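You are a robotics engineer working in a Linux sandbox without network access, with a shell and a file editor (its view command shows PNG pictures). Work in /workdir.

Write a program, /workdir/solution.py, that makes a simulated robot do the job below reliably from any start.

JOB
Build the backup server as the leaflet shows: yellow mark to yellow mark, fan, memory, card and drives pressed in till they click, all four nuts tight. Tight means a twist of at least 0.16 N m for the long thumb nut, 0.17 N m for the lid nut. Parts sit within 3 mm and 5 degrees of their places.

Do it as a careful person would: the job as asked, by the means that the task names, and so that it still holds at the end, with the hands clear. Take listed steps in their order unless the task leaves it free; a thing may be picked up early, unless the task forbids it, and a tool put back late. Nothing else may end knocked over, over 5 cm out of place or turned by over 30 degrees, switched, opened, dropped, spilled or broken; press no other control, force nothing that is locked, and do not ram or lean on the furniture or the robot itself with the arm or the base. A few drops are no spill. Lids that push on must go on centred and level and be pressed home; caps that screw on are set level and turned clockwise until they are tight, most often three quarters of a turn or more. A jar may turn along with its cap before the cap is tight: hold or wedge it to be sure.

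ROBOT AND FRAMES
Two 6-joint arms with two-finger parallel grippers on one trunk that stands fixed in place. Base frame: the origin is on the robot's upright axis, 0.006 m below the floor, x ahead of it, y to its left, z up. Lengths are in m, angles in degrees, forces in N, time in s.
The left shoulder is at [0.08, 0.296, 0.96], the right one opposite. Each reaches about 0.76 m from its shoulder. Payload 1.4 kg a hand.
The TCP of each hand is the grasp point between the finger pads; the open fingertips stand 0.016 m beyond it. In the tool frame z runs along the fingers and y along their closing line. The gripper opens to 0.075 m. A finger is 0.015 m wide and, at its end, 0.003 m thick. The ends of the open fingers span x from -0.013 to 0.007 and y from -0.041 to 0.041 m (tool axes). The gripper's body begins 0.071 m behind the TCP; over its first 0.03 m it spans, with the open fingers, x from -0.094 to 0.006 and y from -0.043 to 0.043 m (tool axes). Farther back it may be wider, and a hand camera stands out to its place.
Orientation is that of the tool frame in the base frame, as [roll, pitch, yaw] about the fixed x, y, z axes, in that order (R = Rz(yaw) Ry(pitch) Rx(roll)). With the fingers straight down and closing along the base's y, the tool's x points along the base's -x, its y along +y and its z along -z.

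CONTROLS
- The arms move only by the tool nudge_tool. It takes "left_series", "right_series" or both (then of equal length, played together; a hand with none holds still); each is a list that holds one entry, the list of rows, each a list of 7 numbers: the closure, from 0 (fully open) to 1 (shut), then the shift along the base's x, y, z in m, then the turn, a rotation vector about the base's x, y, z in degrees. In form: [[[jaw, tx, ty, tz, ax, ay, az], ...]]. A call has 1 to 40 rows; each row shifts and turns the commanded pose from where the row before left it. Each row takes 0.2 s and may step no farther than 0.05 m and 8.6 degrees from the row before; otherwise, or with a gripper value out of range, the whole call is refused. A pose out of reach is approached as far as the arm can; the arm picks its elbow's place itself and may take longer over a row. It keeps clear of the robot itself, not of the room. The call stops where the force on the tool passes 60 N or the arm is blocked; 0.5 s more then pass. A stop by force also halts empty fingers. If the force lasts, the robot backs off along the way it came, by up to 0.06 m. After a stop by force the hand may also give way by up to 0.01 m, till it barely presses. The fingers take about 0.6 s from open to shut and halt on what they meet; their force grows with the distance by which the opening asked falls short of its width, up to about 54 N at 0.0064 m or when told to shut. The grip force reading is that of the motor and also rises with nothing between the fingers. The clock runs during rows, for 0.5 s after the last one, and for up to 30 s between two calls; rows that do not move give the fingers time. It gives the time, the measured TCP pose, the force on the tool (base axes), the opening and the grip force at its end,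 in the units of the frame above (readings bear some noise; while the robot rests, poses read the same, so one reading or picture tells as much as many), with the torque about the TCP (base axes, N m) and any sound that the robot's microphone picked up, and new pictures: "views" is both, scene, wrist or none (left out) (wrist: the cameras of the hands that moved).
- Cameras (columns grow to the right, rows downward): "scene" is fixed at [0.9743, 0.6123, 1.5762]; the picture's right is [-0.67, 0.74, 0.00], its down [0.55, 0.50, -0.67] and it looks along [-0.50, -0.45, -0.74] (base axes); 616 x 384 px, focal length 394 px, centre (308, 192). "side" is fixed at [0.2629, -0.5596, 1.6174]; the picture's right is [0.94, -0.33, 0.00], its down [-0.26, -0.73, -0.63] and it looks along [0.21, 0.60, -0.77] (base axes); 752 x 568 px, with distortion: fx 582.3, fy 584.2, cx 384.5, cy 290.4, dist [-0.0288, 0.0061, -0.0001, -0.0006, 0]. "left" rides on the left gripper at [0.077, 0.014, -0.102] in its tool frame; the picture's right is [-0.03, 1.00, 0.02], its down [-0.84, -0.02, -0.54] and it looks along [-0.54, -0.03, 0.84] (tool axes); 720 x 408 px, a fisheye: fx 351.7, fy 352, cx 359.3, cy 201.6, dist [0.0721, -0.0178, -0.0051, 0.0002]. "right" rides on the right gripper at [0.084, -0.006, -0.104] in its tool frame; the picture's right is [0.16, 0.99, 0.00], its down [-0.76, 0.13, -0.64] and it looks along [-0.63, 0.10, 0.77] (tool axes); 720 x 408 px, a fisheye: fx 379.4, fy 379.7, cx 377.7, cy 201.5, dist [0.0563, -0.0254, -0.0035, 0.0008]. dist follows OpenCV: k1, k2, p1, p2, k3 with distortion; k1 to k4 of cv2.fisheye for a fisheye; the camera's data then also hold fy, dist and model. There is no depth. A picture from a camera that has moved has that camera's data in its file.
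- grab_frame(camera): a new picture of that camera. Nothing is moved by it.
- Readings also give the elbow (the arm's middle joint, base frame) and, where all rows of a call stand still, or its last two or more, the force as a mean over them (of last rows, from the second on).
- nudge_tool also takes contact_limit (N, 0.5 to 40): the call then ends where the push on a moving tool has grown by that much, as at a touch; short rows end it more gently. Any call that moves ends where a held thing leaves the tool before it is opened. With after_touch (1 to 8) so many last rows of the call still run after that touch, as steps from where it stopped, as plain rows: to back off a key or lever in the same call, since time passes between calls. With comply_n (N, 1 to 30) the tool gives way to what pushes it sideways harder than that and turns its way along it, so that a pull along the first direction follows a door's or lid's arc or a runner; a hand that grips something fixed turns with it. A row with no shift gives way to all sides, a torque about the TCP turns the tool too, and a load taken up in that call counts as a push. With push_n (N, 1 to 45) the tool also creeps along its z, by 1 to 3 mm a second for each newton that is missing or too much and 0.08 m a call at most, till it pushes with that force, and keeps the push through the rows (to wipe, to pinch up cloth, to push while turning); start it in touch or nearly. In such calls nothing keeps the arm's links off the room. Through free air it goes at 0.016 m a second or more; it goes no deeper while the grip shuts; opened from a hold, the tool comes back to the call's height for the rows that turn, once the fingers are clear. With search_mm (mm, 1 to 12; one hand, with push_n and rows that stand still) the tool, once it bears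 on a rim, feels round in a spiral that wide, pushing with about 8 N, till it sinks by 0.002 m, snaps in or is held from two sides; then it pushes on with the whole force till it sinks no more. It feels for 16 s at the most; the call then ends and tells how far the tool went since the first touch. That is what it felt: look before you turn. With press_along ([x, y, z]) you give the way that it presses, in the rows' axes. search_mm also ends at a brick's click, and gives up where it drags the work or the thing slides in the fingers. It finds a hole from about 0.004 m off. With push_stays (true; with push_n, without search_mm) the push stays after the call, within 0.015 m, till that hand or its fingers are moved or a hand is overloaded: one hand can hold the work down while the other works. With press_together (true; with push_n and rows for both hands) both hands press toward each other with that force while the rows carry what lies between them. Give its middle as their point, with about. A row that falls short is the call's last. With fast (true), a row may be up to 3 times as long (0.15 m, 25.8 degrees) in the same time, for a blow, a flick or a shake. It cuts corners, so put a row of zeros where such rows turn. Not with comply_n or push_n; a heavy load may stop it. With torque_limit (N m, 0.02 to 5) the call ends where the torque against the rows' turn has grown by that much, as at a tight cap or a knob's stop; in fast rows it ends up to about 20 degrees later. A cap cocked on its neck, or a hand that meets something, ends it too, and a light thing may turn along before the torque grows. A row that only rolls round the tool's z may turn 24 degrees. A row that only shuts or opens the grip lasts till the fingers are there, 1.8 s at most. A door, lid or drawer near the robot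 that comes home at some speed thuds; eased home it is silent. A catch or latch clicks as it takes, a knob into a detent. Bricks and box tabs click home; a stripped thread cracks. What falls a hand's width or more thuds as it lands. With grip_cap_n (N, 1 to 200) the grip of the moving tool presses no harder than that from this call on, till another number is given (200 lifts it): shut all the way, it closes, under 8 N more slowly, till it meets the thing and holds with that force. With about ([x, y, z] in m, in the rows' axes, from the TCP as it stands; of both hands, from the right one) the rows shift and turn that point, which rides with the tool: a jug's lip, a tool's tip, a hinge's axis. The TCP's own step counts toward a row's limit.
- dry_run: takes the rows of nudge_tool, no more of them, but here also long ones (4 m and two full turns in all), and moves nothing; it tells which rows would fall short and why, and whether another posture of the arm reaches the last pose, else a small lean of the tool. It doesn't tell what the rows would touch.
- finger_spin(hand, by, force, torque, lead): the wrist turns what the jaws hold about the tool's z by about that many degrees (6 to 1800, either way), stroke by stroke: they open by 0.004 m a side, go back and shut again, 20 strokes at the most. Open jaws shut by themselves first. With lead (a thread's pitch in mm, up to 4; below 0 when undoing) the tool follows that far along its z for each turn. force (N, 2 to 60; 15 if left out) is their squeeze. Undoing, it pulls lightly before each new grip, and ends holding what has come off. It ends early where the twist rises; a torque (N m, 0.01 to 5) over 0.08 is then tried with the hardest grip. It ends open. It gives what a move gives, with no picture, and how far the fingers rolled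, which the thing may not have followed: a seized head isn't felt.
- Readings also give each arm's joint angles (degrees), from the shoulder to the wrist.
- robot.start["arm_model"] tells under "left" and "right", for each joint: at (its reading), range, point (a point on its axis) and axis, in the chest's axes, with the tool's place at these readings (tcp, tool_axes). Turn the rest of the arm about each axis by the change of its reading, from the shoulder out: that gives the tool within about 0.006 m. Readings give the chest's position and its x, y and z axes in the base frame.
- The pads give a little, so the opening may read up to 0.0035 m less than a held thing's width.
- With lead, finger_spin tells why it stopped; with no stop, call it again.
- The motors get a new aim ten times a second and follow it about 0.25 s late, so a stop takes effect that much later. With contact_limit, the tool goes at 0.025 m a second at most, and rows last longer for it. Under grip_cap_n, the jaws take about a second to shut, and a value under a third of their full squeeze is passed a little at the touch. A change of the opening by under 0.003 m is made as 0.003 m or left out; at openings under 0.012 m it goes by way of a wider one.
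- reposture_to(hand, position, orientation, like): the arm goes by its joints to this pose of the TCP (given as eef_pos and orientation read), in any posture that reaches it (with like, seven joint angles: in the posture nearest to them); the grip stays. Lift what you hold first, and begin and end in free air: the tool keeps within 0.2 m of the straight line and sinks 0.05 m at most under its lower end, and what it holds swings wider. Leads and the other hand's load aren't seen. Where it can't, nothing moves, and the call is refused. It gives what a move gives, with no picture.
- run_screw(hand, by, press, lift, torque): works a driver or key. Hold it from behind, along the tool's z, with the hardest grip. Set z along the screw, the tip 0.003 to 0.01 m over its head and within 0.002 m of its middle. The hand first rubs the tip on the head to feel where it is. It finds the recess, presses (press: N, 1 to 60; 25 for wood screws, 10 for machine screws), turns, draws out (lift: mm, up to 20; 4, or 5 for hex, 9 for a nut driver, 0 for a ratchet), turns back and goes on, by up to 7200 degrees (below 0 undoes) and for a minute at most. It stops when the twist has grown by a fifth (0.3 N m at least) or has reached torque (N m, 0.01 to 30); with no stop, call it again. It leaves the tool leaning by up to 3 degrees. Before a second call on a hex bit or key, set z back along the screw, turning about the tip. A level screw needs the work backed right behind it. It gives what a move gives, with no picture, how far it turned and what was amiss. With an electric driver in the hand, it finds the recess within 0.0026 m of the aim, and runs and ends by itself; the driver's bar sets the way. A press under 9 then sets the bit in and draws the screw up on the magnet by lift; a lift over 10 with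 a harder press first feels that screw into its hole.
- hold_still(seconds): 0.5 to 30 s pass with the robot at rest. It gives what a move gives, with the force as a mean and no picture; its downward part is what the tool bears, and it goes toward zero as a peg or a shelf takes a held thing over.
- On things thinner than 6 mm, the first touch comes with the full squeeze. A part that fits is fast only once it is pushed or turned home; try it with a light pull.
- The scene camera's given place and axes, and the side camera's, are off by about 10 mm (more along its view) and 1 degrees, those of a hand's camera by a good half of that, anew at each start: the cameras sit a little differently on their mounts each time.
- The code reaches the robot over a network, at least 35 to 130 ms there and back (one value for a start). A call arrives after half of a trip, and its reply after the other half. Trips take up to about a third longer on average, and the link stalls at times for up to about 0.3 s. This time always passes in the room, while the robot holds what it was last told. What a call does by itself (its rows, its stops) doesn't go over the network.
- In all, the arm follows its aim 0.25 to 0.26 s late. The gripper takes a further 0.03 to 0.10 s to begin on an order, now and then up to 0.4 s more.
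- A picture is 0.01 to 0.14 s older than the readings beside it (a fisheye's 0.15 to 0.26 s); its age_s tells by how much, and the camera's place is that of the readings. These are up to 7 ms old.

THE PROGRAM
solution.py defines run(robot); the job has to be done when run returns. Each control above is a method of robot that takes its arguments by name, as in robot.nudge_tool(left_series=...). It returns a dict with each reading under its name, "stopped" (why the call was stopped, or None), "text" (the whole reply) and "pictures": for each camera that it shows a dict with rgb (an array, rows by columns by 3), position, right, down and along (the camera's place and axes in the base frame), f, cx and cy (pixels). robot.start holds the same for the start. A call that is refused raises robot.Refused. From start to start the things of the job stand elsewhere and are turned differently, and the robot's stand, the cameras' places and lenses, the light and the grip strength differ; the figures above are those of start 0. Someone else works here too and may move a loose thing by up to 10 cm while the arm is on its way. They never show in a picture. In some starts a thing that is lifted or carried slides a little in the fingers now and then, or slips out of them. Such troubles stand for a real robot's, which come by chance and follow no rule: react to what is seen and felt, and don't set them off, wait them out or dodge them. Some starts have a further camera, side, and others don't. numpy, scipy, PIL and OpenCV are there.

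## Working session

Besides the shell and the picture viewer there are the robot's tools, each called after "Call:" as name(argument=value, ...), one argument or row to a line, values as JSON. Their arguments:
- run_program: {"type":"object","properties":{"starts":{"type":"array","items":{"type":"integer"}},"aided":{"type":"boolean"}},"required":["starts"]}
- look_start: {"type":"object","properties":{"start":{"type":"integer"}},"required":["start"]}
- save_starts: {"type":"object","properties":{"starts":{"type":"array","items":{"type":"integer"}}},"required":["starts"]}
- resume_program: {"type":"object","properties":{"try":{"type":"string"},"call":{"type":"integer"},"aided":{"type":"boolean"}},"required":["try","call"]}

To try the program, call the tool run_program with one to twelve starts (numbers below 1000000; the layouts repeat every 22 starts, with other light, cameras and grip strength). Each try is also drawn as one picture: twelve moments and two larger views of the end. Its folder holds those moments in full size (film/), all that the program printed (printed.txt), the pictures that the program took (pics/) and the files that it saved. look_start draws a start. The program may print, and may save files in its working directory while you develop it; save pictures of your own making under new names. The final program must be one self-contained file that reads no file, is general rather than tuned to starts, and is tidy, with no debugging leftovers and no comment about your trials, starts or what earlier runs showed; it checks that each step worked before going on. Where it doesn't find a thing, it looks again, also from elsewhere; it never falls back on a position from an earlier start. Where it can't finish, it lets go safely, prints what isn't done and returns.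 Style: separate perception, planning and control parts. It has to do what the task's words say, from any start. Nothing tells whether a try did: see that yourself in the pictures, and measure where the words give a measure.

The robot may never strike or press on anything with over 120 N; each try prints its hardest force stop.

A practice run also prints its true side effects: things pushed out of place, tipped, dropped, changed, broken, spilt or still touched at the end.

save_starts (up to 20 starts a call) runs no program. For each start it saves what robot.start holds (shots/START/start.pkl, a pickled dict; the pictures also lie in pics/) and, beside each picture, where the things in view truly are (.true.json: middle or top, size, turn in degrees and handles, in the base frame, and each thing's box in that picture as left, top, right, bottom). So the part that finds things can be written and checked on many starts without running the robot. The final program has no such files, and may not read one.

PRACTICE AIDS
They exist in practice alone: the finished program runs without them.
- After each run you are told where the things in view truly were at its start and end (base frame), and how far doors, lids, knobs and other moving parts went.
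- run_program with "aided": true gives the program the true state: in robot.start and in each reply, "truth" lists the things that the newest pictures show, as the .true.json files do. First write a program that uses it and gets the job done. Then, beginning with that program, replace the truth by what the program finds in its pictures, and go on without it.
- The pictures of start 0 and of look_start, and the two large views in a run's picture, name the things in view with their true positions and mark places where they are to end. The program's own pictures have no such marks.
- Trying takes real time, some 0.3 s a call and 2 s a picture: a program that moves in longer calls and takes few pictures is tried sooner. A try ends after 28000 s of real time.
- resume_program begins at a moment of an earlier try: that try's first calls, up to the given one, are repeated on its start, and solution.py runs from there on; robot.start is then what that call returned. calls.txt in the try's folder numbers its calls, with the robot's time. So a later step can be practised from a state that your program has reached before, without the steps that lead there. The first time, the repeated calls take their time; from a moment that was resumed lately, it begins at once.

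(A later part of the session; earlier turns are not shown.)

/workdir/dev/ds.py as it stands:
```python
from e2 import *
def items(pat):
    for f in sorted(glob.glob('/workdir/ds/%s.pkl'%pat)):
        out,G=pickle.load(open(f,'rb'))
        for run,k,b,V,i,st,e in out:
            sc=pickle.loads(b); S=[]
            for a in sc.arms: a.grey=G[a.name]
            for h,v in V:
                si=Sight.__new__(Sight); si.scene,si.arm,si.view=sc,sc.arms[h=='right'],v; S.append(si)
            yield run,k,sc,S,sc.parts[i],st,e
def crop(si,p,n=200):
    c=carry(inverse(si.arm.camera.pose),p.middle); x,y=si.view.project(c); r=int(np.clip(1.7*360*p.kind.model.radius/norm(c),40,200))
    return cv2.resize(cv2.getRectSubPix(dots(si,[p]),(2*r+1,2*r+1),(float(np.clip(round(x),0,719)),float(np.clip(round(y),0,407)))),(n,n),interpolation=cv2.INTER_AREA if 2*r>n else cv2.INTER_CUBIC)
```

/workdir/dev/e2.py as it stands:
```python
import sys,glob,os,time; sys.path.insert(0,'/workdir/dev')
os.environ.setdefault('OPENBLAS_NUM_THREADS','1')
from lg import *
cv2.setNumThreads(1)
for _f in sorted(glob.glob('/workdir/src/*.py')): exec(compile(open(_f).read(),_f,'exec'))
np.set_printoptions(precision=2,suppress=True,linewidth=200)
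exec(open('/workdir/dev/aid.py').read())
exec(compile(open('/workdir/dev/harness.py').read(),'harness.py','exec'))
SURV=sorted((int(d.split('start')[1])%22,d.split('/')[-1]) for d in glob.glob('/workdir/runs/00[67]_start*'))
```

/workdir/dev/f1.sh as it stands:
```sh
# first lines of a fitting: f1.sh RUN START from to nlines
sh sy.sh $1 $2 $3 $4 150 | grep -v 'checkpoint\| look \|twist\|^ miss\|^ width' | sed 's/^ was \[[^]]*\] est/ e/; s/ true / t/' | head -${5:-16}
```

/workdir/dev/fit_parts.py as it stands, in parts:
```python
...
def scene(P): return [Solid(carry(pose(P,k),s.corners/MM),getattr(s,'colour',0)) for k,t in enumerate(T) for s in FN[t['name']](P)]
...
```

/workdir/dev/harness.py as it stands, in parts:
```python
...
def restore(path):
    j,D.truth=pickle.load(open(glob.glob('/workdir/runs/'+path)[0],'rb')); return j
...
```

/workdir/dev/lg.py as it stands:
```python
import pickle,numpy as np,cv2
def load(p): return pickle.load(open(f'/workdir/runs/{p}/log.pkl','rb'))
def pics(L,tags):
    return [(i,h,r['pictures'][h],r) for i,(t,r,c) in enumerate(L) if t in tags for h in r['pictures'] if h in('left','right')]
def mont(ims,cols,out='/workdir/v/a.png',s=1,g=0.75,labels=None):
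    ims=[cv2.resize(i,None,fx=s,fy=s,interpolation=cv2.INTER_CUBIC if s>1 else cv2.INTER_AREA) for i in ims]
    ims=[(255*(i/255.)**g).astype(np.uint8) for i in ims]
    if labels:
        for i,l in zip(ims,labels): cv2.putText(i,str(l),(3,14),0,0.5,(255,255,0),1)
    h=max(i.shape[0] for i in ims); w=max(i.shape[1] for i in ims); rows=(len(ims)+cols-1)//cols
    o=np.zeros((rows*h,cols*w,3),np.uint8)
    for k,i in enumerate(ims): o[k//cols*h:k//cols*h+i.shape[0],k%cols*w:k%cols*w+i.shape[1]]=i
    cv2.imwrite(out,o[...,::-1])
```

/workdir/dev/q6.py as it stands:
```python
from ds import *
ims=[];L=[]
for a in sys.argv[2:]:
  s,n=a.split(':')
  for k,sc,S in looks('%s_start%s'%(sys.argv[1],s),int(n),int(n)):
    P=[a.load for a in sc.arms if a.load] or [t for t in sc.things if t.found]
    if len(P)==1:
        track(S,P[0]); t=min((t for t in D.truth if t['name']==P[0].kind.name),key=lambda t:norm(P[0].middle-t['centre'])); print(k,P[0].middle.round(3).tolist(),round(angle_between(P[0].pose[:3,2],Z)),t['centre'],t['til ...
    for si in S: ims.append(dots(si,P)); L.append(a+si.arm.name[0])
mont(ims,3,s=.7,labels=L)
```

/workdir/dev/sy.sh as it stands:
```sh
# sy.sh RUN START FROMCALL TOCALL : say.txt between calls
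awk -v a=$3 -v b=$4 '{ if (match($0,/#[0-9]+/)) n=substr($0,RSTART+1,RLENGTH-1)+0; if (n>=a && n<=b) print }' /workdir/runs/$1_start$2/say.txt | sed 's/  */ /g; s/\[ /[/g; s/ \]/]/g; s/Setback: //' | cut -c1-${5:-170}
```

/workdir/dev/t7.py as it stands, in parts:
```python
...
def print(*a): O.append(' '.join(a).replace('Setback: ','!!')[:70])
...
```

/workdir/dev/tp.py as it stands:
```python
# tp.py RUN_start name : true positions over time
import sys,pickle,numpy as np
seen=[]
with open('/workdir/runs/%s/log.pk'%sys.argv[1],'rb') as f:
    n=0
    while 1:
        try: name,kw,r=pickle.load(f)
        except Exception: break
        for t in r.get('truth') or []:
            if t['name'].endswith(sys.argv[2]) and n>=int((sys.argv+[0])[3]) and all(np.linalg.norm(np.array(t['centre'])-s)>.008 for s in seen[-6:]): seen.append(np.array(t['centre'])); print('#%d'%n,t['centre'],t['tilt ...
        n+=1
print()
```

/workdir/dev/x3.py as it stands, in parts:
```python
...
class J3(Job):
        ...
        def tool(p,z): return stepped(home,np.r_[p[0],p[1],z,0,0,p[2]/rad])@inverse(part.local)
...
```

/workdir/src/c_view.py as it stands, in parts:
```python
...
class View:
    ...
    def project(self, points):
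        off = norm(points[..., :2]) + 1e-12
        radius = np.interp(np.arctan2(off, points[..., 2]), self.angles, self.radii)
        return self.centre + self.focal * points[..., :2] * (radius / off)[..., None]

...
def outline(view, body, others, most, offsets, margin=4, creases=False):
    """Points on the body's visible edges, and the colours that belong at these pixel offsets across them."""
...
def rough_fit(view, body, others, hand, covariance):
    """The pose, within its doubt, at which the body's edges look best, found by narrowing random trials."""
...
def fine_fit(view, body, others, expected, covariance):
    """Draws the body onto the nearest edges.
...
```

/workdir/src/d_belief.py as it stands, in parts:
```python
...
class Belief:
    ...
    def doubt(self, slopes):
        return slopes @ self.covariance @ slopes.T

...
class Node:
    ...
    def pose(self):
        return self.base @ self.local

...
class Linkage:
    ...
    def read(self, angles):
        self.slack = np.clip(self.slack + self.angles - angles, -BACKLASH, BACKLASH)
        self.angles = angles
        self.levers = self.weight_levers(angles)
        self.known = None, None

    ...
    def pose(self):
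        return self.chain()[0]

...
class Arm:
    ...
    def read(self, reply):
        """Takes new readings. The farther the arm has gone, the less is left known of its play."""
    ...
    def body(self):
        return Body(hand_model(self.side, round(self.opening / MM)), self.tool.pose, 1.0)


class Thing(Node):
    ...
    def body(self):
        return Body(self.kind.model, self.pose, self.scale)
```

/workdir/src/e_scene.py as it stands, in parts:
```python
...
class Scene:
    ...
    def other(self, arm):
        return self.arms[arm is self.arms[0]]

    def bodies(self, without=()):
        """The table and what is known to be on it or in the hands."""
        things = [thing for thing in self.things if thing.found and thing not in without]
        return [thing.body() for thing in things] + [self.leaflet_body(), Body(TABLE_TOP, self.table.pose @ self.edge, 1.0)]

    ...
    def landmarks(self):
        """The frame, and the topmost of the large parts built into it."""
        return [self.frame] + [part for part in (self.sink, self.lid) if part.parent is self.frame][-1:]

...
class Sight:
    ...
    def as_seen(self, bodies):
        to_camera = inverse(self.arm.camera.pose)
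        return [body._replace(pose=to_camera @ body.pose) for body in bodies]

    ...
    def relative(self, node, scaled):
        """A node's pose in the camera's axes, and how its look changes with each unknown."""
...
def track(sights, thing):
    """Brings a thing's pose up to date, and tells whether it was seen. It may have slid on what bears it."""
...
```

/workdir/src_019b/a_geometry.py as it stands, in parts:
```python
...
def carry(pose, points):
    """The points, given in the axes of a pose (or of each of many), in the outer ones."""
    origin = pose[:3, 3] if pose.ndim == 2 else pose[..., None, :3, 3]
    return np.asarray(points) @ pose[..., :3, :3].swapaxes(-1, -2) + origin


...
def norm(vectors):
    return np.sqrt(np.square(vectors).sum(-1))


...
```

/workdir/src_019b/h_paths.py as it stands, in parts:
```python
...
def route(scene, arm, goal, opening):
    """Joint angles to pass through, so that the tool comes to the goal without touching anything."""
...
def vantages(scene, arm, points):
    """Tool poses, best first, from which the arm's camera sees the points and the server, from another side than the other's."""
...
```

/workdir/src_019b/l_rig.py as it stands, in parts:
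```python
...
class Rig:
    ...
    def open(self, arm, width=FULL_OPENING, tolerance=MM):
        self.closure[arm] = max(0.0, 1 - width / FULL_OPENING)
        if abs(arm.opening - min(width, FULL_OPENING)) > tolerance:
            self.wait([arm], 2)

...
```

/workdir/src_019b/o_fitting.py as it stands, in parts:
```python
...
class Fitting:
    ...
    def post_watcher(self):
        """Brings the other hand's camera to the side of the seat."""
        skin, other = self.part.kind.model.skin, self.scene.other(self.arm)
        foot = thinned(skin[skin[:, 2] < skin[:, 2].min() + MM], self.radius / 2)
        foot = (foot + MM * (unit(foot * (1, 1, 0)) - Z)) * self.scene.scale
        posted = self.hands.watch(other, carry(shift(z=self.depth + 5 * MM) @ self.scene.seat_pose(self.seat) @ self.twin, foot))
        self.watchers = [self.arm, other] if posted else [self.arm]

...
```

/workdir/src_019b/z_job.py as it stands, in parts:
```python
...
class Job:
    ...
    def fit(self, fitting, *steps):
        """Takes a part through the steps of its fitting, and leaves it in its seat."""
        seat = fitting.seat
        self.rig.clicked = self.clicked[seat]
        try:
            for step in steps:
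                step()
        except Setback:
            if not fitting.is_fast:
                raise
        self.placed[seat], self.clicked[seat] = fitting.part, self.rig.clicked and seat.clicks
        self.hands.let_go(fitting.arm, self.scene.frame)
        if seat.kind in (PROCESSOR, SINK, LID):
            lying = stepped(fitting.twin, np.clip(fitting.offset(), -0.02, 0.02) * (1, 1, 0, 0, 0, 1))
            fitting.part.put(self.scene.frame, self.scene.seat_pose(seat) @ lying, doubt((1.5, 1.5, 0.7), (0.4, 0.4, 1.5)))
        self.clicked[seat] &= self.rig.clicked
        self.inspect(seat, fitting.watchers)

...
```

```bash
cd /workdir/dev; grep "^\*\|^!!\|thud" ../runs/019_start131/say.txt | sed -n '/STEP 2/,$p' | sed 's/Setback: //;s/  */ /g' | cut -c1-100 | head -70; sh f1.sh 019 131 255 347 30 | cut -c1-100
```

```text
* STEP 2 long thumb nut
* pick #212 nut r(lean 90 off 5 wedge -0) slant 3
!! #227 the fingers have missed the long thumb nut.
* pick #229 nut r(lean 80 off 5 wedge 0) slant 6
* set down #255 [ 0.39 -0.31 0.75] off [ 1. -1. 0.] (5, 86, 88)
* pick #255 nut r(lean 50 off 5 wedge 0) slant 36
!! #347 the long thumb nut does not go into its seat.
* set down #361 [ 0.44 -0.3 0.74] off [-0. 1. 0.] (29, 1, 105)
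* survey #379 scale 1.044 board:(15, 0, 0) nut:(4, 90, 105)
* pick #379 nut r(lean 50 off 5 wedge 0) slant 40
!! #394 the fingers do not get round the long thumb nut.
* pick #396 nut r(lean 60 off 6 wedge 0) slant 41
* => nut est 0.3 5.0 0.6 true [ 0.7 -0.1 5.6 -56. 0. ] click False
* => nut est 0.3 -1.2 0.4 true [ 0.7 -0.1 -0.1 137. 0. ] click False
* STEP 3 long thumb nut
* pick #549 nut r(lean 100 off 7 wedge -0) slant 12
* set down #574 [ 0.4 -0.27 0.75] off [ 2. -1. -0.] (4, 89, 88)
* pick #574 nut r(lean 50 off 5 wedge 0) slant 39
* => nut est 0.3 5.2 0.4 true [ 0.4 0.6 5.6 -65. 0. ] click False
* => nut est 0.1 -0.5 0.2 true [ 0.4 0.6 0.9 84. 0. ] click False
* STEP 4 processor fan
* pick #716 fan r(lean 20 off 1 wedge 0) slant 19
* => fan est 0.0 0.0 0.0 true [ 0.1 0.3 0.3 90. 0. ] click True
* STEP 5 memory module
* pick #768 modul r(lean 40 off 50 wedge 0) slant 40
!! #782 the fingers do not get round the memory module.
* pick #784 modul r(lean 40 off 50 wedge 0) slant 48
!! #786 the memory module is no longer where it was.
* survey #806 scale 1.043 board:(18, 0, 0)
* pick #806 modul r(lean 40 off 50 wedge 0) slant 40
!! #821 the fingers do not get round the memory module.
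* pick #823 modul l(lean 41 off 19 wedge 6) slant 33
* => modul est 0.3 0.1 0.7 true [0.8 1. 1.2 0. 1. ] click True
* STEP 6 memory module
* pick #866 modul r(lean 49 off 19 wedge -4) slant 49
!! #885 the fingers have missed the memory module.
* pick #888 modul r(lean 49 off 50 wedge 4) slant 50
!! #890 the memory module is no longer where it was.
* survey #912 scale 1.043 board:(17, 0, 0)
* pick #912 modul r(lean 98 off 2 wedge 82) slant 23
* hand over #927 l(lean 110 off 48 wedge 0)
* hand over #949 r(lean 10 off 2 wedge 0)
* => modul est 1.1 0.3 2.8 true [0.2 0.4 1.2 0. 0. ] click True
* STEP 7 network card
* pick #1001 card r(lean 20 off 36 wedge 0) slant 20
* hand over #1016 l(lean 160 off 2 wedge 0)
* hand over #1036 r(lean 100 off 28 wedge 0)
* hand over #1057 l(lean 0 off 2 wedge 0)
* => card est 0.2 -0.4 1.2 true [0.4 1.2 1.6 0. 0. ] click True
* slid #1131 board [ 0.5 -0.2 -91.71] [ 0.41 -0.22 -91.71] off [34. 15. 1.]
* STEP 8 backup drive
* pick #1131 drive r(lean 10 off 2 wedge 0) slant 10
* => drive est 0.0 0.0 0.0 true [0.1 0.6 0.3 0. 0. ] click True
* STEP 9 backup drive
* pick #1171 drive r(lean 30 off 6 wedge 0) slant 30
* => drive est 0.0 0.0 0.0 true [ 0.6 -0.2 0.3 0. 0. ] click True
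* STEP 5 memory module
* => modul est 2.9 -0.0 4.9 true [0.8 1. 1.2 0. 1. ] click True
!! #1218 the left arm cannot reach that far.
!! #1220 the left arm cannot reach that far.
* survey #1239 scale 1.043 board:(17, 0, 0)
!! #1240 the left arm cannot reach that far.
!! #1240 the left arm cannot reach that far.
* STEP 6 memory module
* => modul est 0.4 -0.0 0.8 true [0.2 0.4 1.2 0. 0. ] click True
* STEP 7 network card
* => card est 0.6 -0.1 0.9 true [0.4 1.2 1.6 0. 0. ] click True
* slid #1261 board [ 0.44 -0.21 -90.35] [ 0.5 -0.2 -91.71] off [-0. -0. 0.]
* STEP 10 server lid
* pick #1261 lid l(lean 10 off 2 wedge 0) slant 10
* set down #255 [0.39 -0.31 0.75] off [1. -1. 0.] (5, 86, 88)
* pick #255 nut r(lean 50 off 5 wedge 0) slant 36
 in hand [8.2 1. 14. 0.9 18.4 -1.5]
 vantage False el 35 d 0.54 apart 57 cpu 1.5
 e [0.8 1.2 25.5 -0.1 1.5 -1.8] t[-3. -4. 32.2 -97. 20.]
 e [0.9 1. 25.2 -0.2 1.5 -1.8] t[-3. -4. 32.2 -97. 20.]
 e [1.3 -1.3 11.2 -0.3 -0.4 0.1] t[-2.9 -5.9 18.9 -96. 18.]
 e [0.8 -0.3 13.1 0.2 -0.1 -0.1] t[-2.9 -5. 20.8 -96. 18.]
 strokes 8 z 10.2 9.6 6.4 -10.9 -23.0 -26.7 -26.4 -27.3
 e [10.6 -16. -22.8 -0.6 -1.3 0.1] t[5.2 -19.9 -12.4 -96. 19.]
 e [13. -19. 20.3 -1.6 -1.1 0.1] t[8.1 -21.7 28.4 -95. 19.]
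 e [0. -0.9 19.8 -0.2 0.1 0.2] t[-3.9 -5.9 28.4 -95. 19.]
 e [-0. -0.9 19.9 -0.3 0.1 0.2] t[-3.9 -5.9 28.4 -95. 19.]
 e [1.9 0.3 12.8 0. -0.4 -0.2] t[-2.9 -5. 21.7 -96. 18.]
 e [-0.1 -0. 13.9 0.1 0.1 -0.] t[-3.9 -5. 22.7 -95. 18.]
 strokes 10 z 10.1 9.0 4.0 -12.6 -22.8 -24.8 -25.2 -27.4 -27.1 -27.3
 e [10.5 -14.3 -23.3 -1.1 -1.3 -0.1] t[5.1 -18. -12.4 -96. 19.]
 e [9.8 -15.1 21.3 -1.6 -1.6 -0.1] t[4.2 -18. 30.3 -96. 19.]
 e [0.1 0.2 19.9 0.2 -0.1 0.1] t[-3.9 -5. 28.4 -95. 18.]
 e [0.1 0.2 20. 0.2 -0.2 0.1] t[-3.9 -5. 28.4 -95. 18.]
 e [-0.9 -0.4 13.9 -0.2 0.2 -0.1] t[-4.8 -5. 22.7 -95. 19.]
 strokes 1 z -4.3
 e [1.9 -7.3 -3.4 -2.2 -0.2 0.] t[-1.8 -10.6 6.6 -95. 20.]
 e [2.7 -7.7 19.6 -2.3 -0.1 0.1] t[-1.8 -10.6 28.4 -95. 20.]
 e [0. -1.8 19.1 -0.5 0.5 0.1] t[-3.9 -5.9 28.4 -95. 19.]
 e [0.1 -1.7 19.2 -0.5 0.4 0.1] t[-3.9 -5.9 28.4 -95. 19.]
 e [0.6 0.7 12.4 0.1 -0.3 -0.] t[-3.9 -4. 21.7 -95. 18.]
 strokes 1 z 1.1
 e [0.4 -7.5 1.9 -2.3 0.4 -0.] t[-3.7 -10.7 12.2 -95. 21.]
!! #347 the long thumb nut does not go into its seat.
```

```bash
cd /workdir/dev; grep -c "vantage True" ../runs/01[89]_start*/say.txt | cut -d: -f2 | paste -sd+ | bc;  grep -A1 "vantage False" ../runs/01[89]_start*/say.txt | grep checkpoint | sed 's/..\/runs\///;s/\/say.txt-== checkpoint//' | cut -d' ' -f1,2,4 | paste -sd';'; sh f1.sh 019 131 1290 1520 60 | cut -c1-100 | awk '/^ e /{c++; if(c>5)next} !/^ e |strokes/{c=0} 1'; python tp.py 019_start131 "lid nut" | cut -c1-600
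```

```text
019_start114 ov6 1109;019_start114 ov10 1541;019_start114 ov10 1564;019_start118 ov0 112;019_start128 ov1 218;019_start131 ov2 269
 e [0.6 0.1 -3.2 0.1 0.2 0.2] t[0.9 1. 0.3 -180. 0.]
* => lid est 1.1 -2.3 0.3 t[0.9 1. 0.3 -180. 0.] click False
* STEP 11 lid nut
* pick #1301 nut r(lean 20 off 2 wedge 0) slant 22
!! #1304 the lid nut has been moved.
* pick #1307 nut r(lean 20 off 2 wedge 0) slant 21
 in hand [-1.2 0.5 -0.4 0.3 -0.2 0.2]
 vantage True el 22 d 0.29 apart 81 cpu 0.1
 e [4.2 -2.5 36.5 0.9 -2.1 4.7] t[3.3 -3. 38.5 -84. 1.]
 e [-0.2 0.3 17.3 0.7 0.2 -0.] t[0.4 -0.2 19.6 -88. 3.]
 e [-0.2 0.5 17.4 0.8 0.5 0.4] t[0.4 -0.2 19.6 -88. 3.]
 e [1.2 -1.8 11.7 -1.8 -0.8 -0.5] t[1.4 -2.1 13.9 -89. 3.]
 e [0.4 -0.1 15.2 1.1 0.1 0.3] t[0.4 -0.2 17.7 -88. 3.]
 strokes 3 z 6.9 6.4 6.7
 vantage True el 21 d 0.28 apart 105 cpu 0.1
 vantage True el 36 d 0.20 apart 112 cpu 0.1
!! #1353 the lid nut has not stayed in its seat.
* survey #1371 scale 1.043 board:(19, 0, 0) nut:(3, 1, 57)
* pick #1371 nut r(lean 20 off 2 wedge 0) slant 19
 in hand [-4.6 2.9 -0.1 -8.4 -49.2 -1.3]
 vantage True el 22 d 0.29 apart 63 cpu 0.1
 e [-0. -10.8 22.2 -3.5 -1.4 0.9] t[0.7 -10.7 33.8 22. 14.]
 e [1.1 2.4 27.9 3.5 -1.5 0.1] t[2.3 -0.2 31. 20. 12.]
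 e [1.1 -0.5 17.4 -0.5 -0.4 0.3] t[1.4 -2.1 20.5 21. 12.]
 e [1.6 -0.8 17.9 -1.8 -4.9 1.1] t[1.4 -2.1 20.5 21. 12.]
 e [0.8 1. 21.2 -0.3 0.5 0.4] t[1.3 -0.2 23.4 19. 7.]
 strokes 4 z 7.7 5.7 5.7 6.0
 #1417 nudge_tool None | heard: thud
 vantage True el 22 d 0.28 apart 78 cpu 0.1
 vantage True el 23 d 0.20 apart 90 cpu 0.1
!! #1424 the lid nut has not stayed in its seat.
* survey #1442 scale 1.043 board:(19, 0, 0) nut:(1, 0, 180)
* pick #1442 nut l(lean 30 off 3 wedge 0) slant 33
 in hand [-1.2 0.1 -0.8 -1.4 -0.1 0.7]
 vantage True el 50 d 0.29 apart 83 cpu 0.1
 e [-3.3 -1.3 27.9 -0.5 0.5 -0.5] t[-6.1 -5.2 32.9 -54. 3.]
 e [-0.3 0.6 16.5 -0.1 0.2 0.2] t[-2.4 -2.2 20.5 -53. 3.]
 e [-0.1 0.8 15.7 -0.2 0.2 0.1] t[-2.4 -2.2 20.5 -53. 3.]
 e [0.1 -0.2 12.2 -0.3 0.2 0.2] t[-2.4 -3.2 17.7 -53. 3.]
 strokes 3 z 3.3 3.2 3.7
 e [-0.7 -1.2 5. -0. 0.1 0.5] t[-3.3 -4.2 11. -53. 2.]
 vantage True el 35 d 0.20 apart 95 cpu 0.1
 vantage True el 35 d 0.20 apart 108 cpu 0.1
!! #1483 the lid nut has not stayed in its seat.
 step return_board 
!! #1486 Not done: memory module, lid nut, lid nut.
#0 [0.517, 0.49, 0.748] 0; #0 [0.397, 0.126, 0.748] 0; #57 [0.394, 0.12, 0.774] 2; #59 [0.392, -0.186, 0.784] 2; #62 [0.387, -0.188, 0.761] 2; #815 [0.395, -0.179, 0.756] 0; #1123 [0.349, -0.188, 0.756] 0; #1124 [0.517, 0.49, 0.748] 0; #1124 [0.335, -0.189, 0.756] 0; #1253 [0.364, -0.177, 0.756] 0; #1320 [0.367, -0.174, 0.789] 1; #1322 [0.514, -0.07, 0.893] 1; #1325 [0.516, -0.064, 0.876] 3; #1333 [0.516, -0.067, 0.866] 3; #1334 [0.517, 0.49, 0.748] 0; #1347 [0.481, -0.16, 0.759] 70; #1348 [0.475, -0.168, 0.758] 57; #1387 [0.459, -0.171, 0.777] 61; #1389 [0.506, -0.067, 0.888] 14; #1393 [0.517bash: bc: command not found
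```

```bash
cd /workdir/dev; sed -n '/pick #1307/,/#1353/p' ../runs/019_start131/say.txt | tail -11 | cut -c1-150; cat > q9.py <<'E'
from ds import *
def fit_other(si):
    arm=si.scene.other(si.arm); cov=si.scene.belief.doubt(si.relative(arm.tool,False)[1])+doubt(.8,1)
    hand,*others=si.as_seen([arm.body(),si.arm.body()]+si.scene.bodies())
    start=rough_fit(si.view,hand,others,si.view.image,cov); return fine_fit(si.view,hand._replace(pose=start),others,hand.pose,cov),hand,others
if __name__=='__main__':
  ims=[];L=[]
  for run,k,sc,S,p,st,e in items('019_start1[23][15]'):
    if st!='hand2' or (L and L[-1].startswith('%s:%d '%(run[9:],k-2))) or len(ims)>=24: continue
    for t in sc.landmarks()+[p]: track(S,t)
    si=[s for s in S if not s.arm.load][0]; f,hand,others=fit_other(si); im=si.view.rgb.copy()
    for x,y in outline(si.view,hand._replace(pose=f.pose),others,700,(1.2,2.5),creases=True).pixels: im[int(round(y)),int(round(x))]=(0,255,0)
    c=si.view.project(carry(hand.pose,-.02*Z)); ims.append(cv2.getRectSubPix(im,(161,161),tuple(np.clip(c.round(),0,(719,407))))); L.append('%s:%d %.2f d%.1f'%(run[9:],k,f.score,norm(sb(hand.pose,f.pose)[:3])))
  mont(ims,6,s=1.5,labels=L,g=.6)
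E
python q9.py
```

```text
     was [ 0.9 -1.2 10.5] est [ 1.2 -1.8 11.7 -1.8 -0.8 -0.5] true [  1.4  -2.1  13.9 -89.    3. ]
  #1340 look r:frame 0.85/49 d1.9 l:frame 0.68/15 d0.3 r:lid 1.00/135 d1.3 l:lid 0.98/203 d0.1 r:nut 0.79/81 d0.3 l:nut 0.97/29 d2.7
     was [-0.3 -0.2 14.5] est [ 0.4 -0.1 15.2  1.1  0.1  0.3] true [  0.4  -0.2  17.7 -88.    3. ]
     strokes 3 z 6.9 6.4 6.7
  #1345 look r:frame 0.78/46 d2.8 r:lid 1.00/131 d0.9 l:lid 0.99/203 d0.2 r:nut 0.76/82 d0.7 l:nut 0.89/26 d2.0
     was [ 0.9 -1.6  6.7] est [ 0.2 -2.   7.7 -0.1  0.   0.4] true [  0.4  -2.1  11.  -88.    3. ]
  #1349 look r:frame 0.82/31 d6.0 l:frame 0.72/15 d4.5 r:lid 0.99/159 d3.2 l:lid 0.99/203 d1.0 MISS nut
  vantage True el 21 d 0.28 apart 105 cpu 0.1
  #1351 look l:lid 1.00/203 d1.5 MISS frame MISS nut
  vantage True el 36 d 0.20 apart 112 cpu 0.1
  #1353 look r:frame 0.62/51 d2.1 r:lid 0.98/215 d1.7 MISS nut
```

View /workdir/v/a.png

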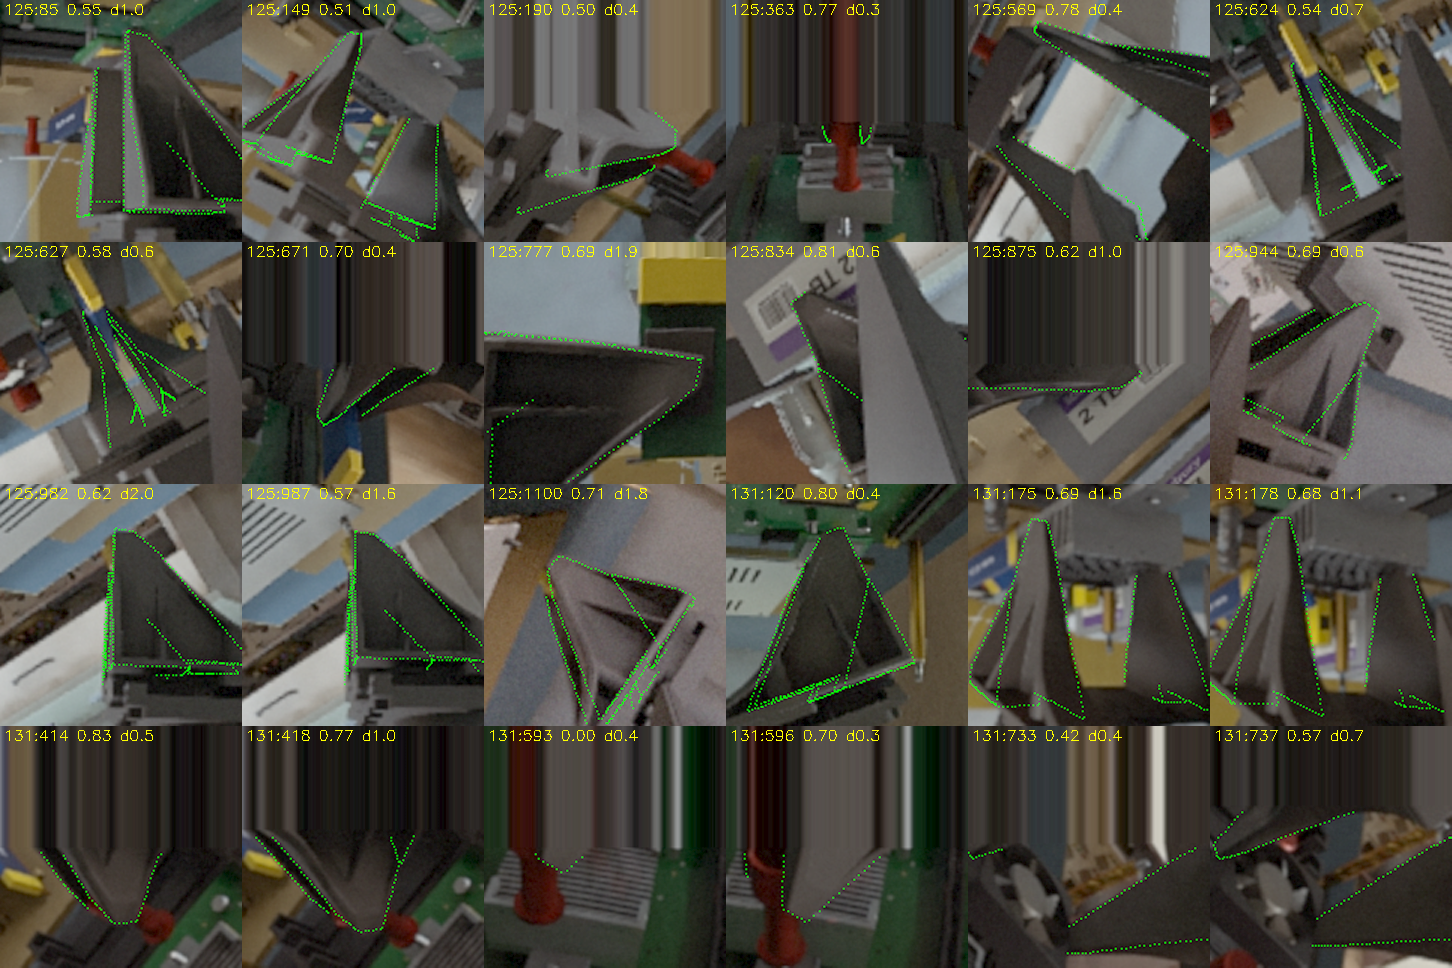

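```bash
cd /workdir/dev; cat > q7.py <<'E'
import re,glob,sys
for f in sorted(glob.glob('/workdir/runs/01[7-9]_start*/say.txt')):
    t=open(f).read(); o=''
    if 'STEP 10' not in t: continue
    last=None; st=0
    for l in t[t.index('STEP 10'):].split('\n'):
        v=re.findall(r'-?\d+\.\d*',l)
        if l.startswith('     was') and len(v)>11: last=(v[5],v[11])
        if l.startswith('* => lid') : o+=' lid %s/%s'%(v[1],v[5])
        elif l.startswith(('* => nut','!!')) and last: o+=' nut %s/%s%s'%(*last,'!'*(l[0]=='!'))
        if l.startswith(('* =>','!!')): last=None
    print(f.split('/')[3][9:],re.findall('scale (\S+)',t)[-1],o)
E
python q7.py
```

```text
73 1.060  lid -0.9/0.1 nut 1./2.3 nut 0.8/2.3
74 1.038  lid -2.4/0.2 nut 1.6/2.3 nut 0.1/2.3
81 0.956  lid -1.2/1. nut 1.7/4.1
85 1.037  nut 31.6/38.4! nut 5./10.5! nut 23.9/32.6! lid -7.6/-0. nut 6.7/10.8
87 1.045  nut 6.1/13.6! nut 40./45.9! lid -6.8/0.3 nut 6.2/10.1! nut 4.2/10.1!
100 1.001  lid -0.5/0.1 nut 3.3/3.2 nut 2.3/3.2
104 1.029  lid -1.0/0.2 nut 0.7/3.3
88 0.921  lid -0.3/0.4 nut 1.2/1.4 nut 2.7/3.5
89 0.967  nut 46.7/48.6! nut 42.7/46.5! nut 42.8/46.5!
91 0.937  lid -0.5/-0.2 nut 1.6/2.9 nut 1.9/2.9
94 0.969  lid -0.9/0.9 nut 0.3/2.9 nut 2.6/2.9
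97 0.924  lid -0.6/0.4 nut 0.2/3.5 nut 0.6/3.5
98 1.012  lid -0.6/0.3 nut 2.5/3.4 nut 1.9/3.4
99 0.946  lid -0.8/0.1 nut 1.8/3.2 nut 2.8/3.2
112 1.063  nut 26.6/23.5! lid -1.4/-0.1 nut -0./2.1 nut -3.7/0.2! nut 1.9/3.
114 1.001  nut 35.9/38.! nut 45.5/47.! lid -0.5/0.1
117 1.057  lid -0.7/-88.7 nut 2.3/-83.8
118 1.036  lid -0.4/0.2 nut 1.9/2.3 nut 0.6/2.3
125 0.954  lid -0.2/1. nut 2.8/4.1 nut 2.7/4.1
129 1.037  lid -1.2/-0. nut 1./3.1 nut 2./3.1
131 1.043  lid -2.3/0.3 nut 7.7/11.! nut 7.6/11.! nut 5./11.!/workdir/dev/q7.py:12: SyntaxWarning: invalid escape sequence '\S'
  print(f.split('/')[3][9:],re.findall('scale (\S+)',t)[-1],o)
```

```bash
cd /workdir/dev; sh f1.sh 019 114 1520 1640 30 | cut -c1-100;  sed -n '/STEP 10/,/STEP 11/p' ../runs/019_start112/say.txt | grep "^\*\|^!!\|in hand\|was\|heard" | sed 's/was.*est/e/;s/  */ /g' | cut -c1-100 | head -14; python q6.py 019 114:1542 114:1565 112:1322 112:1326 112:1325
```

```text
* slid #1525 board [0.42 -0.25 -91.94] [0.54 -0.24 -92.48] off [-1. 5. 0.]
 step bring_frame 
* STEP 10 server lid
* pick #1525 lid l(lean 0 off 0 wedge 0) slant 0
 in hand [0.5 0.1 0.5 0.1 0. 0.2]
 vantage False el 26 d 0.53 apart 85 cpu 0.8
 e [3.1 -0.3 35.9 -1.7 0.1 0.3] t[2.8 1.5 38. 0. 2.]
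!! #1543 the server frame has to be found anew.
* survey #1563 scale 1.001 modul:None
 vantage False el 23 d 0.53 apart 87 cpu 0.7
 e [3.6 -3. 45.5 -0.5 -0.1 0.7] t[6.8 -3.9 47. 1. 0.]
!! #1566 the server frame has to be found anew.
* set down #1578 [0.42 0.37 0.75] off [1. 0. 1.] (2, 0, 0)
* survey #1596 scale 1.001
* pick #1596 lid l(lean 10 off 2 wedge 0) slant 10
 in hand [-0.2 0.1 0.3 0.1 -0.2 -0.3]
 vantage True el 50 d 0.33 apart 80 cpu 0.1
 e [-1.6 -4.9 41.5 -1.6 0.8 0.4] t[-1.3 -4.3 44. -180. 2.]
 e [2. 0. 27.8 -0.3 0.1 -0.1] t[2. 0.3 30. -180. 0.]
 e [2. 0. 28. -0.3 0.1 -0.1] t[2. 0.3 30. -180. 0.]
 e [-1.2 -0. 19. 0.1 0.2 0.1] t[-1. -0.2 20.1 -180. 0.]
 e [0.4 -0.4 15.4 -0.1 -0. -0.1] t[1. 0.2 17.1 -180. 0.]
 strokes 6 z 8.2 3.0 -1.5 -1.9 -2.4 -2.5
 e [-0.7 -0.7 -1.2 -0.2 0.2 0.2] t[-1. -0.2 0.1 -180. 0.]
* => lid est 0.7 -0.5 0.2 t[-1. -0.2 0.1 -180. 0.] click False
 step return_board 
* STEP 10 server lid
* pick #1307 lid l(lean 43 off 31 wedge 12) slant 43
 in hand [ -0. 10.7 1.7 -14.5 3. -0.6]
 e [16. -1.2 26.6 -0.6 -3.5 -0. ] true [ 11.6 -14.8 23.5 6. 3. ]
!! #1326 Setback: the server frame has to be found anew.
* survey #1346 scale 1.062
 e [13. -4. 38.1 -0.9 -4.3 0.2] true [11.2 -2.8 36.7 0. 4. ]
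 e [ 3.3 1.4 24.8 -0. -0.5 0.1] true [ 3.5 1.8 23.5 0. 0. ]
 e [ 0.9 1.8 28.5 0.2 -0.1 -0.1] true [ 0.8 1.9 27.2 0. 0. ]
 e [ 0.8 2.1 28.6 0.2 -0.1 -0.1] true [ 0.8 1.9 27.2 0. 0. ]
 e [ 0.7 -0.7 17.6 -0.1 -0.2 0.1] true [ 1.2 -1.4 16.9 0. 0. ]
 e [ 0.7 0.5 17.3 0.1 -0.1 -0.1] true [ 1.3 -0.1 16.9 0. 0. ]
 e [ 0.4 0.3 17.8 -0.1 -0.1 -0.1] true [ 1.3 -0.1 16.9 0. 0. ]
 e [ 1.7 0.3 -0.8 0. 0. -0.1] true [ 1.3 -0.1 -0.1 0. 0. ]
1542 [0.353, 0.026, 0.896] 2 [0.363, 0.033, 0.897] 2
1565 [0.348, 0.024, 0.906] 1 [0.357, 0.03, 0.906] 0
1322 [0.739, 0.157, 0.79] 8 [0.744, 0.164, 0.781] 7
1326 [0.472, -0.048, 0.889] 4 [0.487, -0.041, 0.881] 3
1325 [0.472, -0.048, 0.889] 4 [0.487, -0.041, 0.881] 3
```

View /workdir/v/a.png

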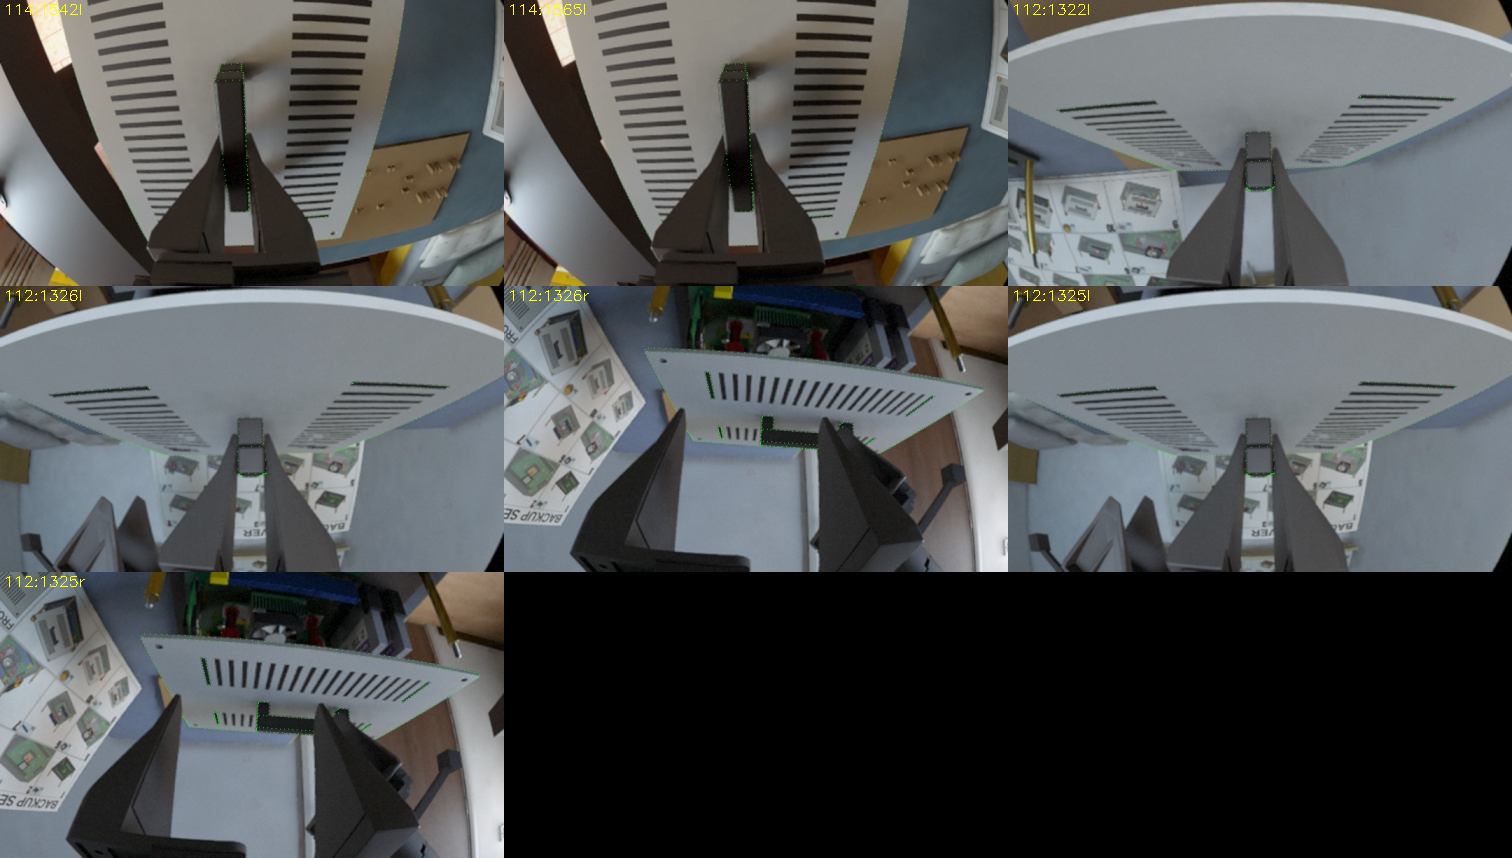

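```bash
cd /workdir/dev; cat > q10.py <<'E'
from e2 import *
for c in '114/ck_ov6_1109 114/ck_ov10_1541 118/ck_ov0_112 128/ck_ov1_218 131/ck_ov2_269'.split():
    job,f=restore('019_start'+c+'.pkl'); sc=f.scene; o=sc.other(f.arm)
    class H:
        def watch(s,arm,points):
            V=list(itertools.islice(vantages(sc,arm,points),40)); r=''
            for v in V:
                try: route(sc,arm,v,FULL_OPENING); r+='+'
                except Setback: r+='-'
            print(c,f.arm.name,points.mean(0),r,[v[:3,3] for v in V[:2]],o.tool.pose[:3,3])
    f.hands=H(); f.post_watcher()
E
python q10.py; grep -B3 "vantage False" ../runs/019_start1{18,28,31}/say.txt | grep nudge | cut -c1-250
```

```text
114/ck_ov6_1109 left [0.3  0.06 0.77]  [] [ 0.27 -0.44  0.99]
114/ck_ov10_1541 left [0.34 0.06 0.86]  [] [ 0.26 -0.44  0.99]
118/ck_ov0_112 right [0.43 0.   0.76]  [] [0.27 0.44 0.99]
128/ck_ov1_218 right [ 0.41 -0.01  0.78]  [] [0.27 0.44 0.98]
131/ck_ov2_269 right [0.44 0.04 0.78]  [] [0.27 0.44 0.99]
```

```bash
cd /workdir/dev; cat rb.py | cut -c1-200; python rb.py 019_start112 640 680 | cut -c1-150 | head -30; python rb.py 019_start118 140 182 | cut -c1-150 | tail -10; sh f1.sh 019 129 500 800 70 | grep -v "^ e \|strokes\|vantage" | cut -c1-110 | head -24
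```

```text
# rb.py RUN_start from to : rub tables (x y z | aim | fz)
import sys,re,numpy as np
t=open('/workdir/runs/%s/rub.txt'%sys.argv[1]).read()
for m in re.finditer(r'#(\d+) \n(.*?\]\])',t,re.S):
    if int(sys.argv[2])<=int(m[1])<=int(sys.argv[3]):
        A=np.array([[float(x) for x in r.replace('[',' ').replace(']',' ').split()] for r in m[2].split('\n')])
        print('#'+m[1],' '.join('(%.1f,%.1f,%.1f|%.0f,%.0f|F%.0f)'%tuple(c[[0,1,2,6,7,10]]) for c in A.T))
#670 (-1.4,-1.2,0.4|0,0|F1) (-3.1,-0.3,-0.0|-1,-1|F4) (-3.1,-0.8,-0.6|-2,-0|F4) (-3.3,0.3,-0.3|-2,-0|F5)
#142 (0.5,0.6,7.0|0,0|F1) (0.2,0.7,6.7|-0,-0|F4) (-0.1,0.4,6.5|-0,-0|F2)
#146 (0.2,0.6,6.7|0,0|F4) (0.1,0.6,6.7|-0,-0|F3) (0.3,0.3,6.9|-0,-0|F2)
#150 (0.3,0.7,6.9|0,0|F1) (-0.1,0.4,6.2|-0,-0|F3) (0.2,0.4,6.4|-0,-0|F4)
#177 (-0.6,-2.2,-0.2|-2,-1|F1) (1.1,-0.6,-0.8|2,0|F2) (0.8,0.3,-0.9|-2,2|F4) (1.4,-1.8,-0.7|0,-1|F2) (0.6,0.5,-0.3|-1,3|F2) (0.0,-1.5,-0.9|-2,-1|F2) (
 press -12.0 [-0.4 0.6 -0.8 -0.1 0.2 0.1] [-2.6 -2.2 12.4]
 press -22.0 [-0.7 0.7 -3.7 -0.1 0.3 -0.1] [-1.4 -1.9 21.2]
 #506 nudge_tool None | heard: snap
 press -32.0 [-2.9 -0.7 -11.5 -0.4 0.7 -0.2] [0.7 0.5 29.2]
 pressed #507 True 
* => modul est 0.9 0.3 1.6 t[-0.4 0.7 1. 0. 0.] click True
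* STEP 6 memory module
* pick #513 modul r(lean 0 off 0 wedge 0) slant 2
 in hand [-8.8 0.9 9.4 0.5 -9.1 0.9]
* hand over #529 l(lean 90 off 47 wedge 0)
 in hand [-8.5 1.6 17.9 1.4 -15.8 1.3]
* hand over #548 r(lean 10 off 23 wedge 0)
!! #553 the memory module has been moved.
* hand over #555 r(lean 10 off 23 wedge 0)
 in hand [-3.5 1.9 -3.5 -1.6 1.3 -0.6]
!! #769 the memory module does not go into its seat.
* survey #790 scale 1.037
* hand over #790 l(lean 120 off 48 wedge 0)
```

```bash
cd /workdir/dev; sh f1.sh 019 112 638 720 22 | cut -c1-90; python tp.py 019_start112 "server frame" | cut -c1-400; sh f1.sh 019 129 575 700 26 | cut -c1-100;  python rb.py 019_start118 170 182; python rb.py 019_start114 760 830 | head -4
```

```text
 in hand [-1.7 0. 0.7 0. -0.5 0.1]
 vantage True el 23 d 0.33 apart 82 cpu 0.6
 e [-0.7 1.5 22.4 -0.2 -0. -0.7] t[1.4 -1. 22.9 89. 1.]
 e [2.3 0.2 11.3 -0.3 -0.1 0.] t[-1.4 0.2 12.5 90. 1.]
 e [2.4 0.1 11.5 -0.4 -0.5 -0.] t[-1.4 0.2 12.5 90. 1.]
 e [-0.2 1.1 4.3 0.8 0.3 0.2] t[0.7 -0.3 6.9 90. 2.]
 e [-0.2 -1.6 6. -0.4 -0.5 0.3] t[0.5 2.3 7.8 90. 2.]
 e [-2.3 -0.8 5.4 0.4 0.4 -0.1] t[2.6 1.8 7.8 90. 2.]
 strokes 4 z 0.4 -0.0 -0.6 -0.3
 e [-2.6 -0.6 0.8 0.1 0.2 -0.] t[3.3 1.1 4.1 90. 2.]
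 e [-4.1 -2.3 13. -0.5 0.8 0.2] t[4.5 2.5 13.5 90. 3.]
 e [-1.6 0.6 15.6 0.2 0.4 0.2] t[2.6 0.4 15.4 90. 2.]
 e [-1.7 0.6 15.7 0.2 0.8 0.1] t[2.6 0.4 15.4 90. 2.]
 e [0. 1.3 9.5 -1. -1.6 0.1] t[2. -0.3 8.8 90. 1.]
 e [3.4 1. 6.8 0.2 1.3 0.6] t[-0. 0.3 6.9 90. 3.]
 e [-0.5 -0.5 6.3 -0.2 -0.4 -0.3] t[3.3 1.1 5.9 89. 1.]
 strokes 3 z 2.1 1.3 1.8
 e [-0.3 0.1 3.9 0.2 -0.8 0.7] t[3.3 1.1 4.1 90. 2.]
 strokes 7 z 4.6 4.5 3.9 3.2 3.3 3.1 3.5
 e [-1.1 -0.4 4.5 0.4 -0.6 1.9] t[4.6 1.2 3.1 91. 3.]
 strokes 7 z 4.0 4.2 4.8 4.1 4.1 4.3 3.5
 e [-3.9 -0.5 4.1 -0.5 0.2 1.5] t[7.3 1.3 3.1 91. 4.]
#0 [0.589, -0.066, 0.797] 0; #85 [0.511, -0.056, 0.797] 0; #86 [0.503, -0.056, 0.797] 0; #582 [0.513, -0.048, 0.797] 0; #615 [0.527, -0.042, 0.797] 0; #913 [0.534, -0.035, 0.797] 0; #950 [0.496, -0.05, 0.797] 0; #1323 [0.486, -0.061, 0.797] 0; 
 in hand [-3.5 1.9 -3.5 -1.6 1.3 -0.6]
 vantage True el 22 d 0.29 apart 112 cpu 0.1
 e [1.9 -2.4 42.6 -2.1 -2.7 -0.3] t[-3.7 -2.3 53.7 0. 9.]
 e [-2.9 0.7 28.2 0.7 -6. -0.2] t[-4.8 0.6 28.8 0. 6.]
 e [1.1 0.3 21.4 -0.2 -0.8 0.3] t[-0. 0.7 22.1 0. 1.]
 e [1.1 0.1 21.6 -0.2 -0.8 0.3] t[-0. 0.7 22.1 0. 1.]
 e [-0.7 0.5 15.3 0.2 0.1 0.1] t[-1. 0.7 16.3 0. 1.]
 strokes 10 z 11.8 11.2 11.3 10.6 10.4 11.1 10.4 10.4 9.5 9.7
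 e [-0.5 -0. 11.9 -0.3 0.3 0.1] t[-1. 0.7 12.5 0. 1.]
 strokes 11 z 13.2 12.6 11.8 11.5 11.8 11.1 11.3 10.6 10.2 9.9 9.8
 e [0.1 -0.3 11.8 -0.1 0.1 0.4] t[0. -0.2 12.5 0. 1.]
 strokes 10 z 12.4 13.0 12.3 11.8 11.7 11.7 11.5 10.0 9.7 9.7
 e [-0. -0.1 11.5 -0. 0.4 0.3] t[0. -0.2 12.5 0. 1.]
 e [-0.5 0.1 24.5 0.2 0.7 0.2] t[0. -0.2 24.9 0. 1.]
 e [-0.5 0.1 24.7 0.1 0.8 0.2] t[0. -0.2 24.9 0. 1.]
 e [0.5 0.4 16.4 0.2 -0. 0.1] t[-0. 0.7 16.3 0. 1.]
 strokes 11 z 11.2 11.0 11.3 11.0 11.3 10.6 10.9 11.0 10.0 10.0 9.4
 e [0.9 -0.2 11.9 -0.1 -0.1 0.2] t[0. -0.2 12.5 0. 0.]
 strokes 7 z 13.0 12.6 12.6 12.3 12.3 12.1 11.7
 e [0.3 -1.7 12.2 -0.4 -0.3 1.] t[0.1 -1.2 12.5 1. 0.]
 strokes 10 z 12.3 11.5 11.2 11.4 11.6 11.7 10.5 9.2 8.8 8.8
 e [-2.8 6. 11.6 0.1 0.4 0.3] t[-3.1 6.4 12.5 0. 1.]
 e [-3.5 8.8 19.6 0.7 0.3 -0.1] t[-4.1 8.3 20.1 0. 1.]
 e [0.6 0.6 24.1 0.1 0. 0.] t[-0. 0.7 24. 0. 1.]
 e [0.5 0.7 24.1 0.1 0.1 -0.] t[-0. 0.7 24. 0. 1.]
 e [1.5 -3.4 22.3 -0.5 -0.5 0.1] t[1.1 -3.1 23. 0. 0.]
#177 (-0.6,-2.2,-0.2|-2,-1|F1) (1.1,-0.6,-0.8|2,0|F2) (0.8,0.3,-0.9|-2,2|F4) (1.4,-1.8,-0.7|0,-1|F2) (0.6,0.5,-0.3|-1,3|F2) (0.0,-1.5,-0.9|-2,-1|F2) (2.7,1.6,-1.2|1,3|F4) (-6.4,-0.7,-0.1|-4,1|F2)
#791 (0.7,0.1,4.5|0,0|F3) (1.7,-0.2,5.2|0,0|F3) (1.4,-0.0,4.6|0,0|F4) (1.8,0.2,5.1|-2,1|F2) (2.1,1.7,4.2|-1,-1|F1) (2.7,1.4,4.1|-2,1|F5) (3.0,1.4,4.1|-3,-2|F3) (7.2,-0.7,3.4|-2,-0|F4)
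#795 (5.5,-1.5,5.6|0,0|F3) (5.1,-0.8,4.9|-4,-0|F4) (7.2,-2.2,4.9|-1,0|F2)
#829 (1.0,0.0,4.5|0,0|F2) (1.5,0.2,4.5|0,0|F2) (1.7,0.3,4.5|0,-0|F2) (1.4,0.2,4.0|-2,0|F5) (2.1,2.3,4.3|-1,-1|F2) (2.7,2.2,3.8|-2,0|F3) (2.5,2.3,3.3|-3,-3|F5) (8.4,5.0,3.3|-2,-1|F2)
```

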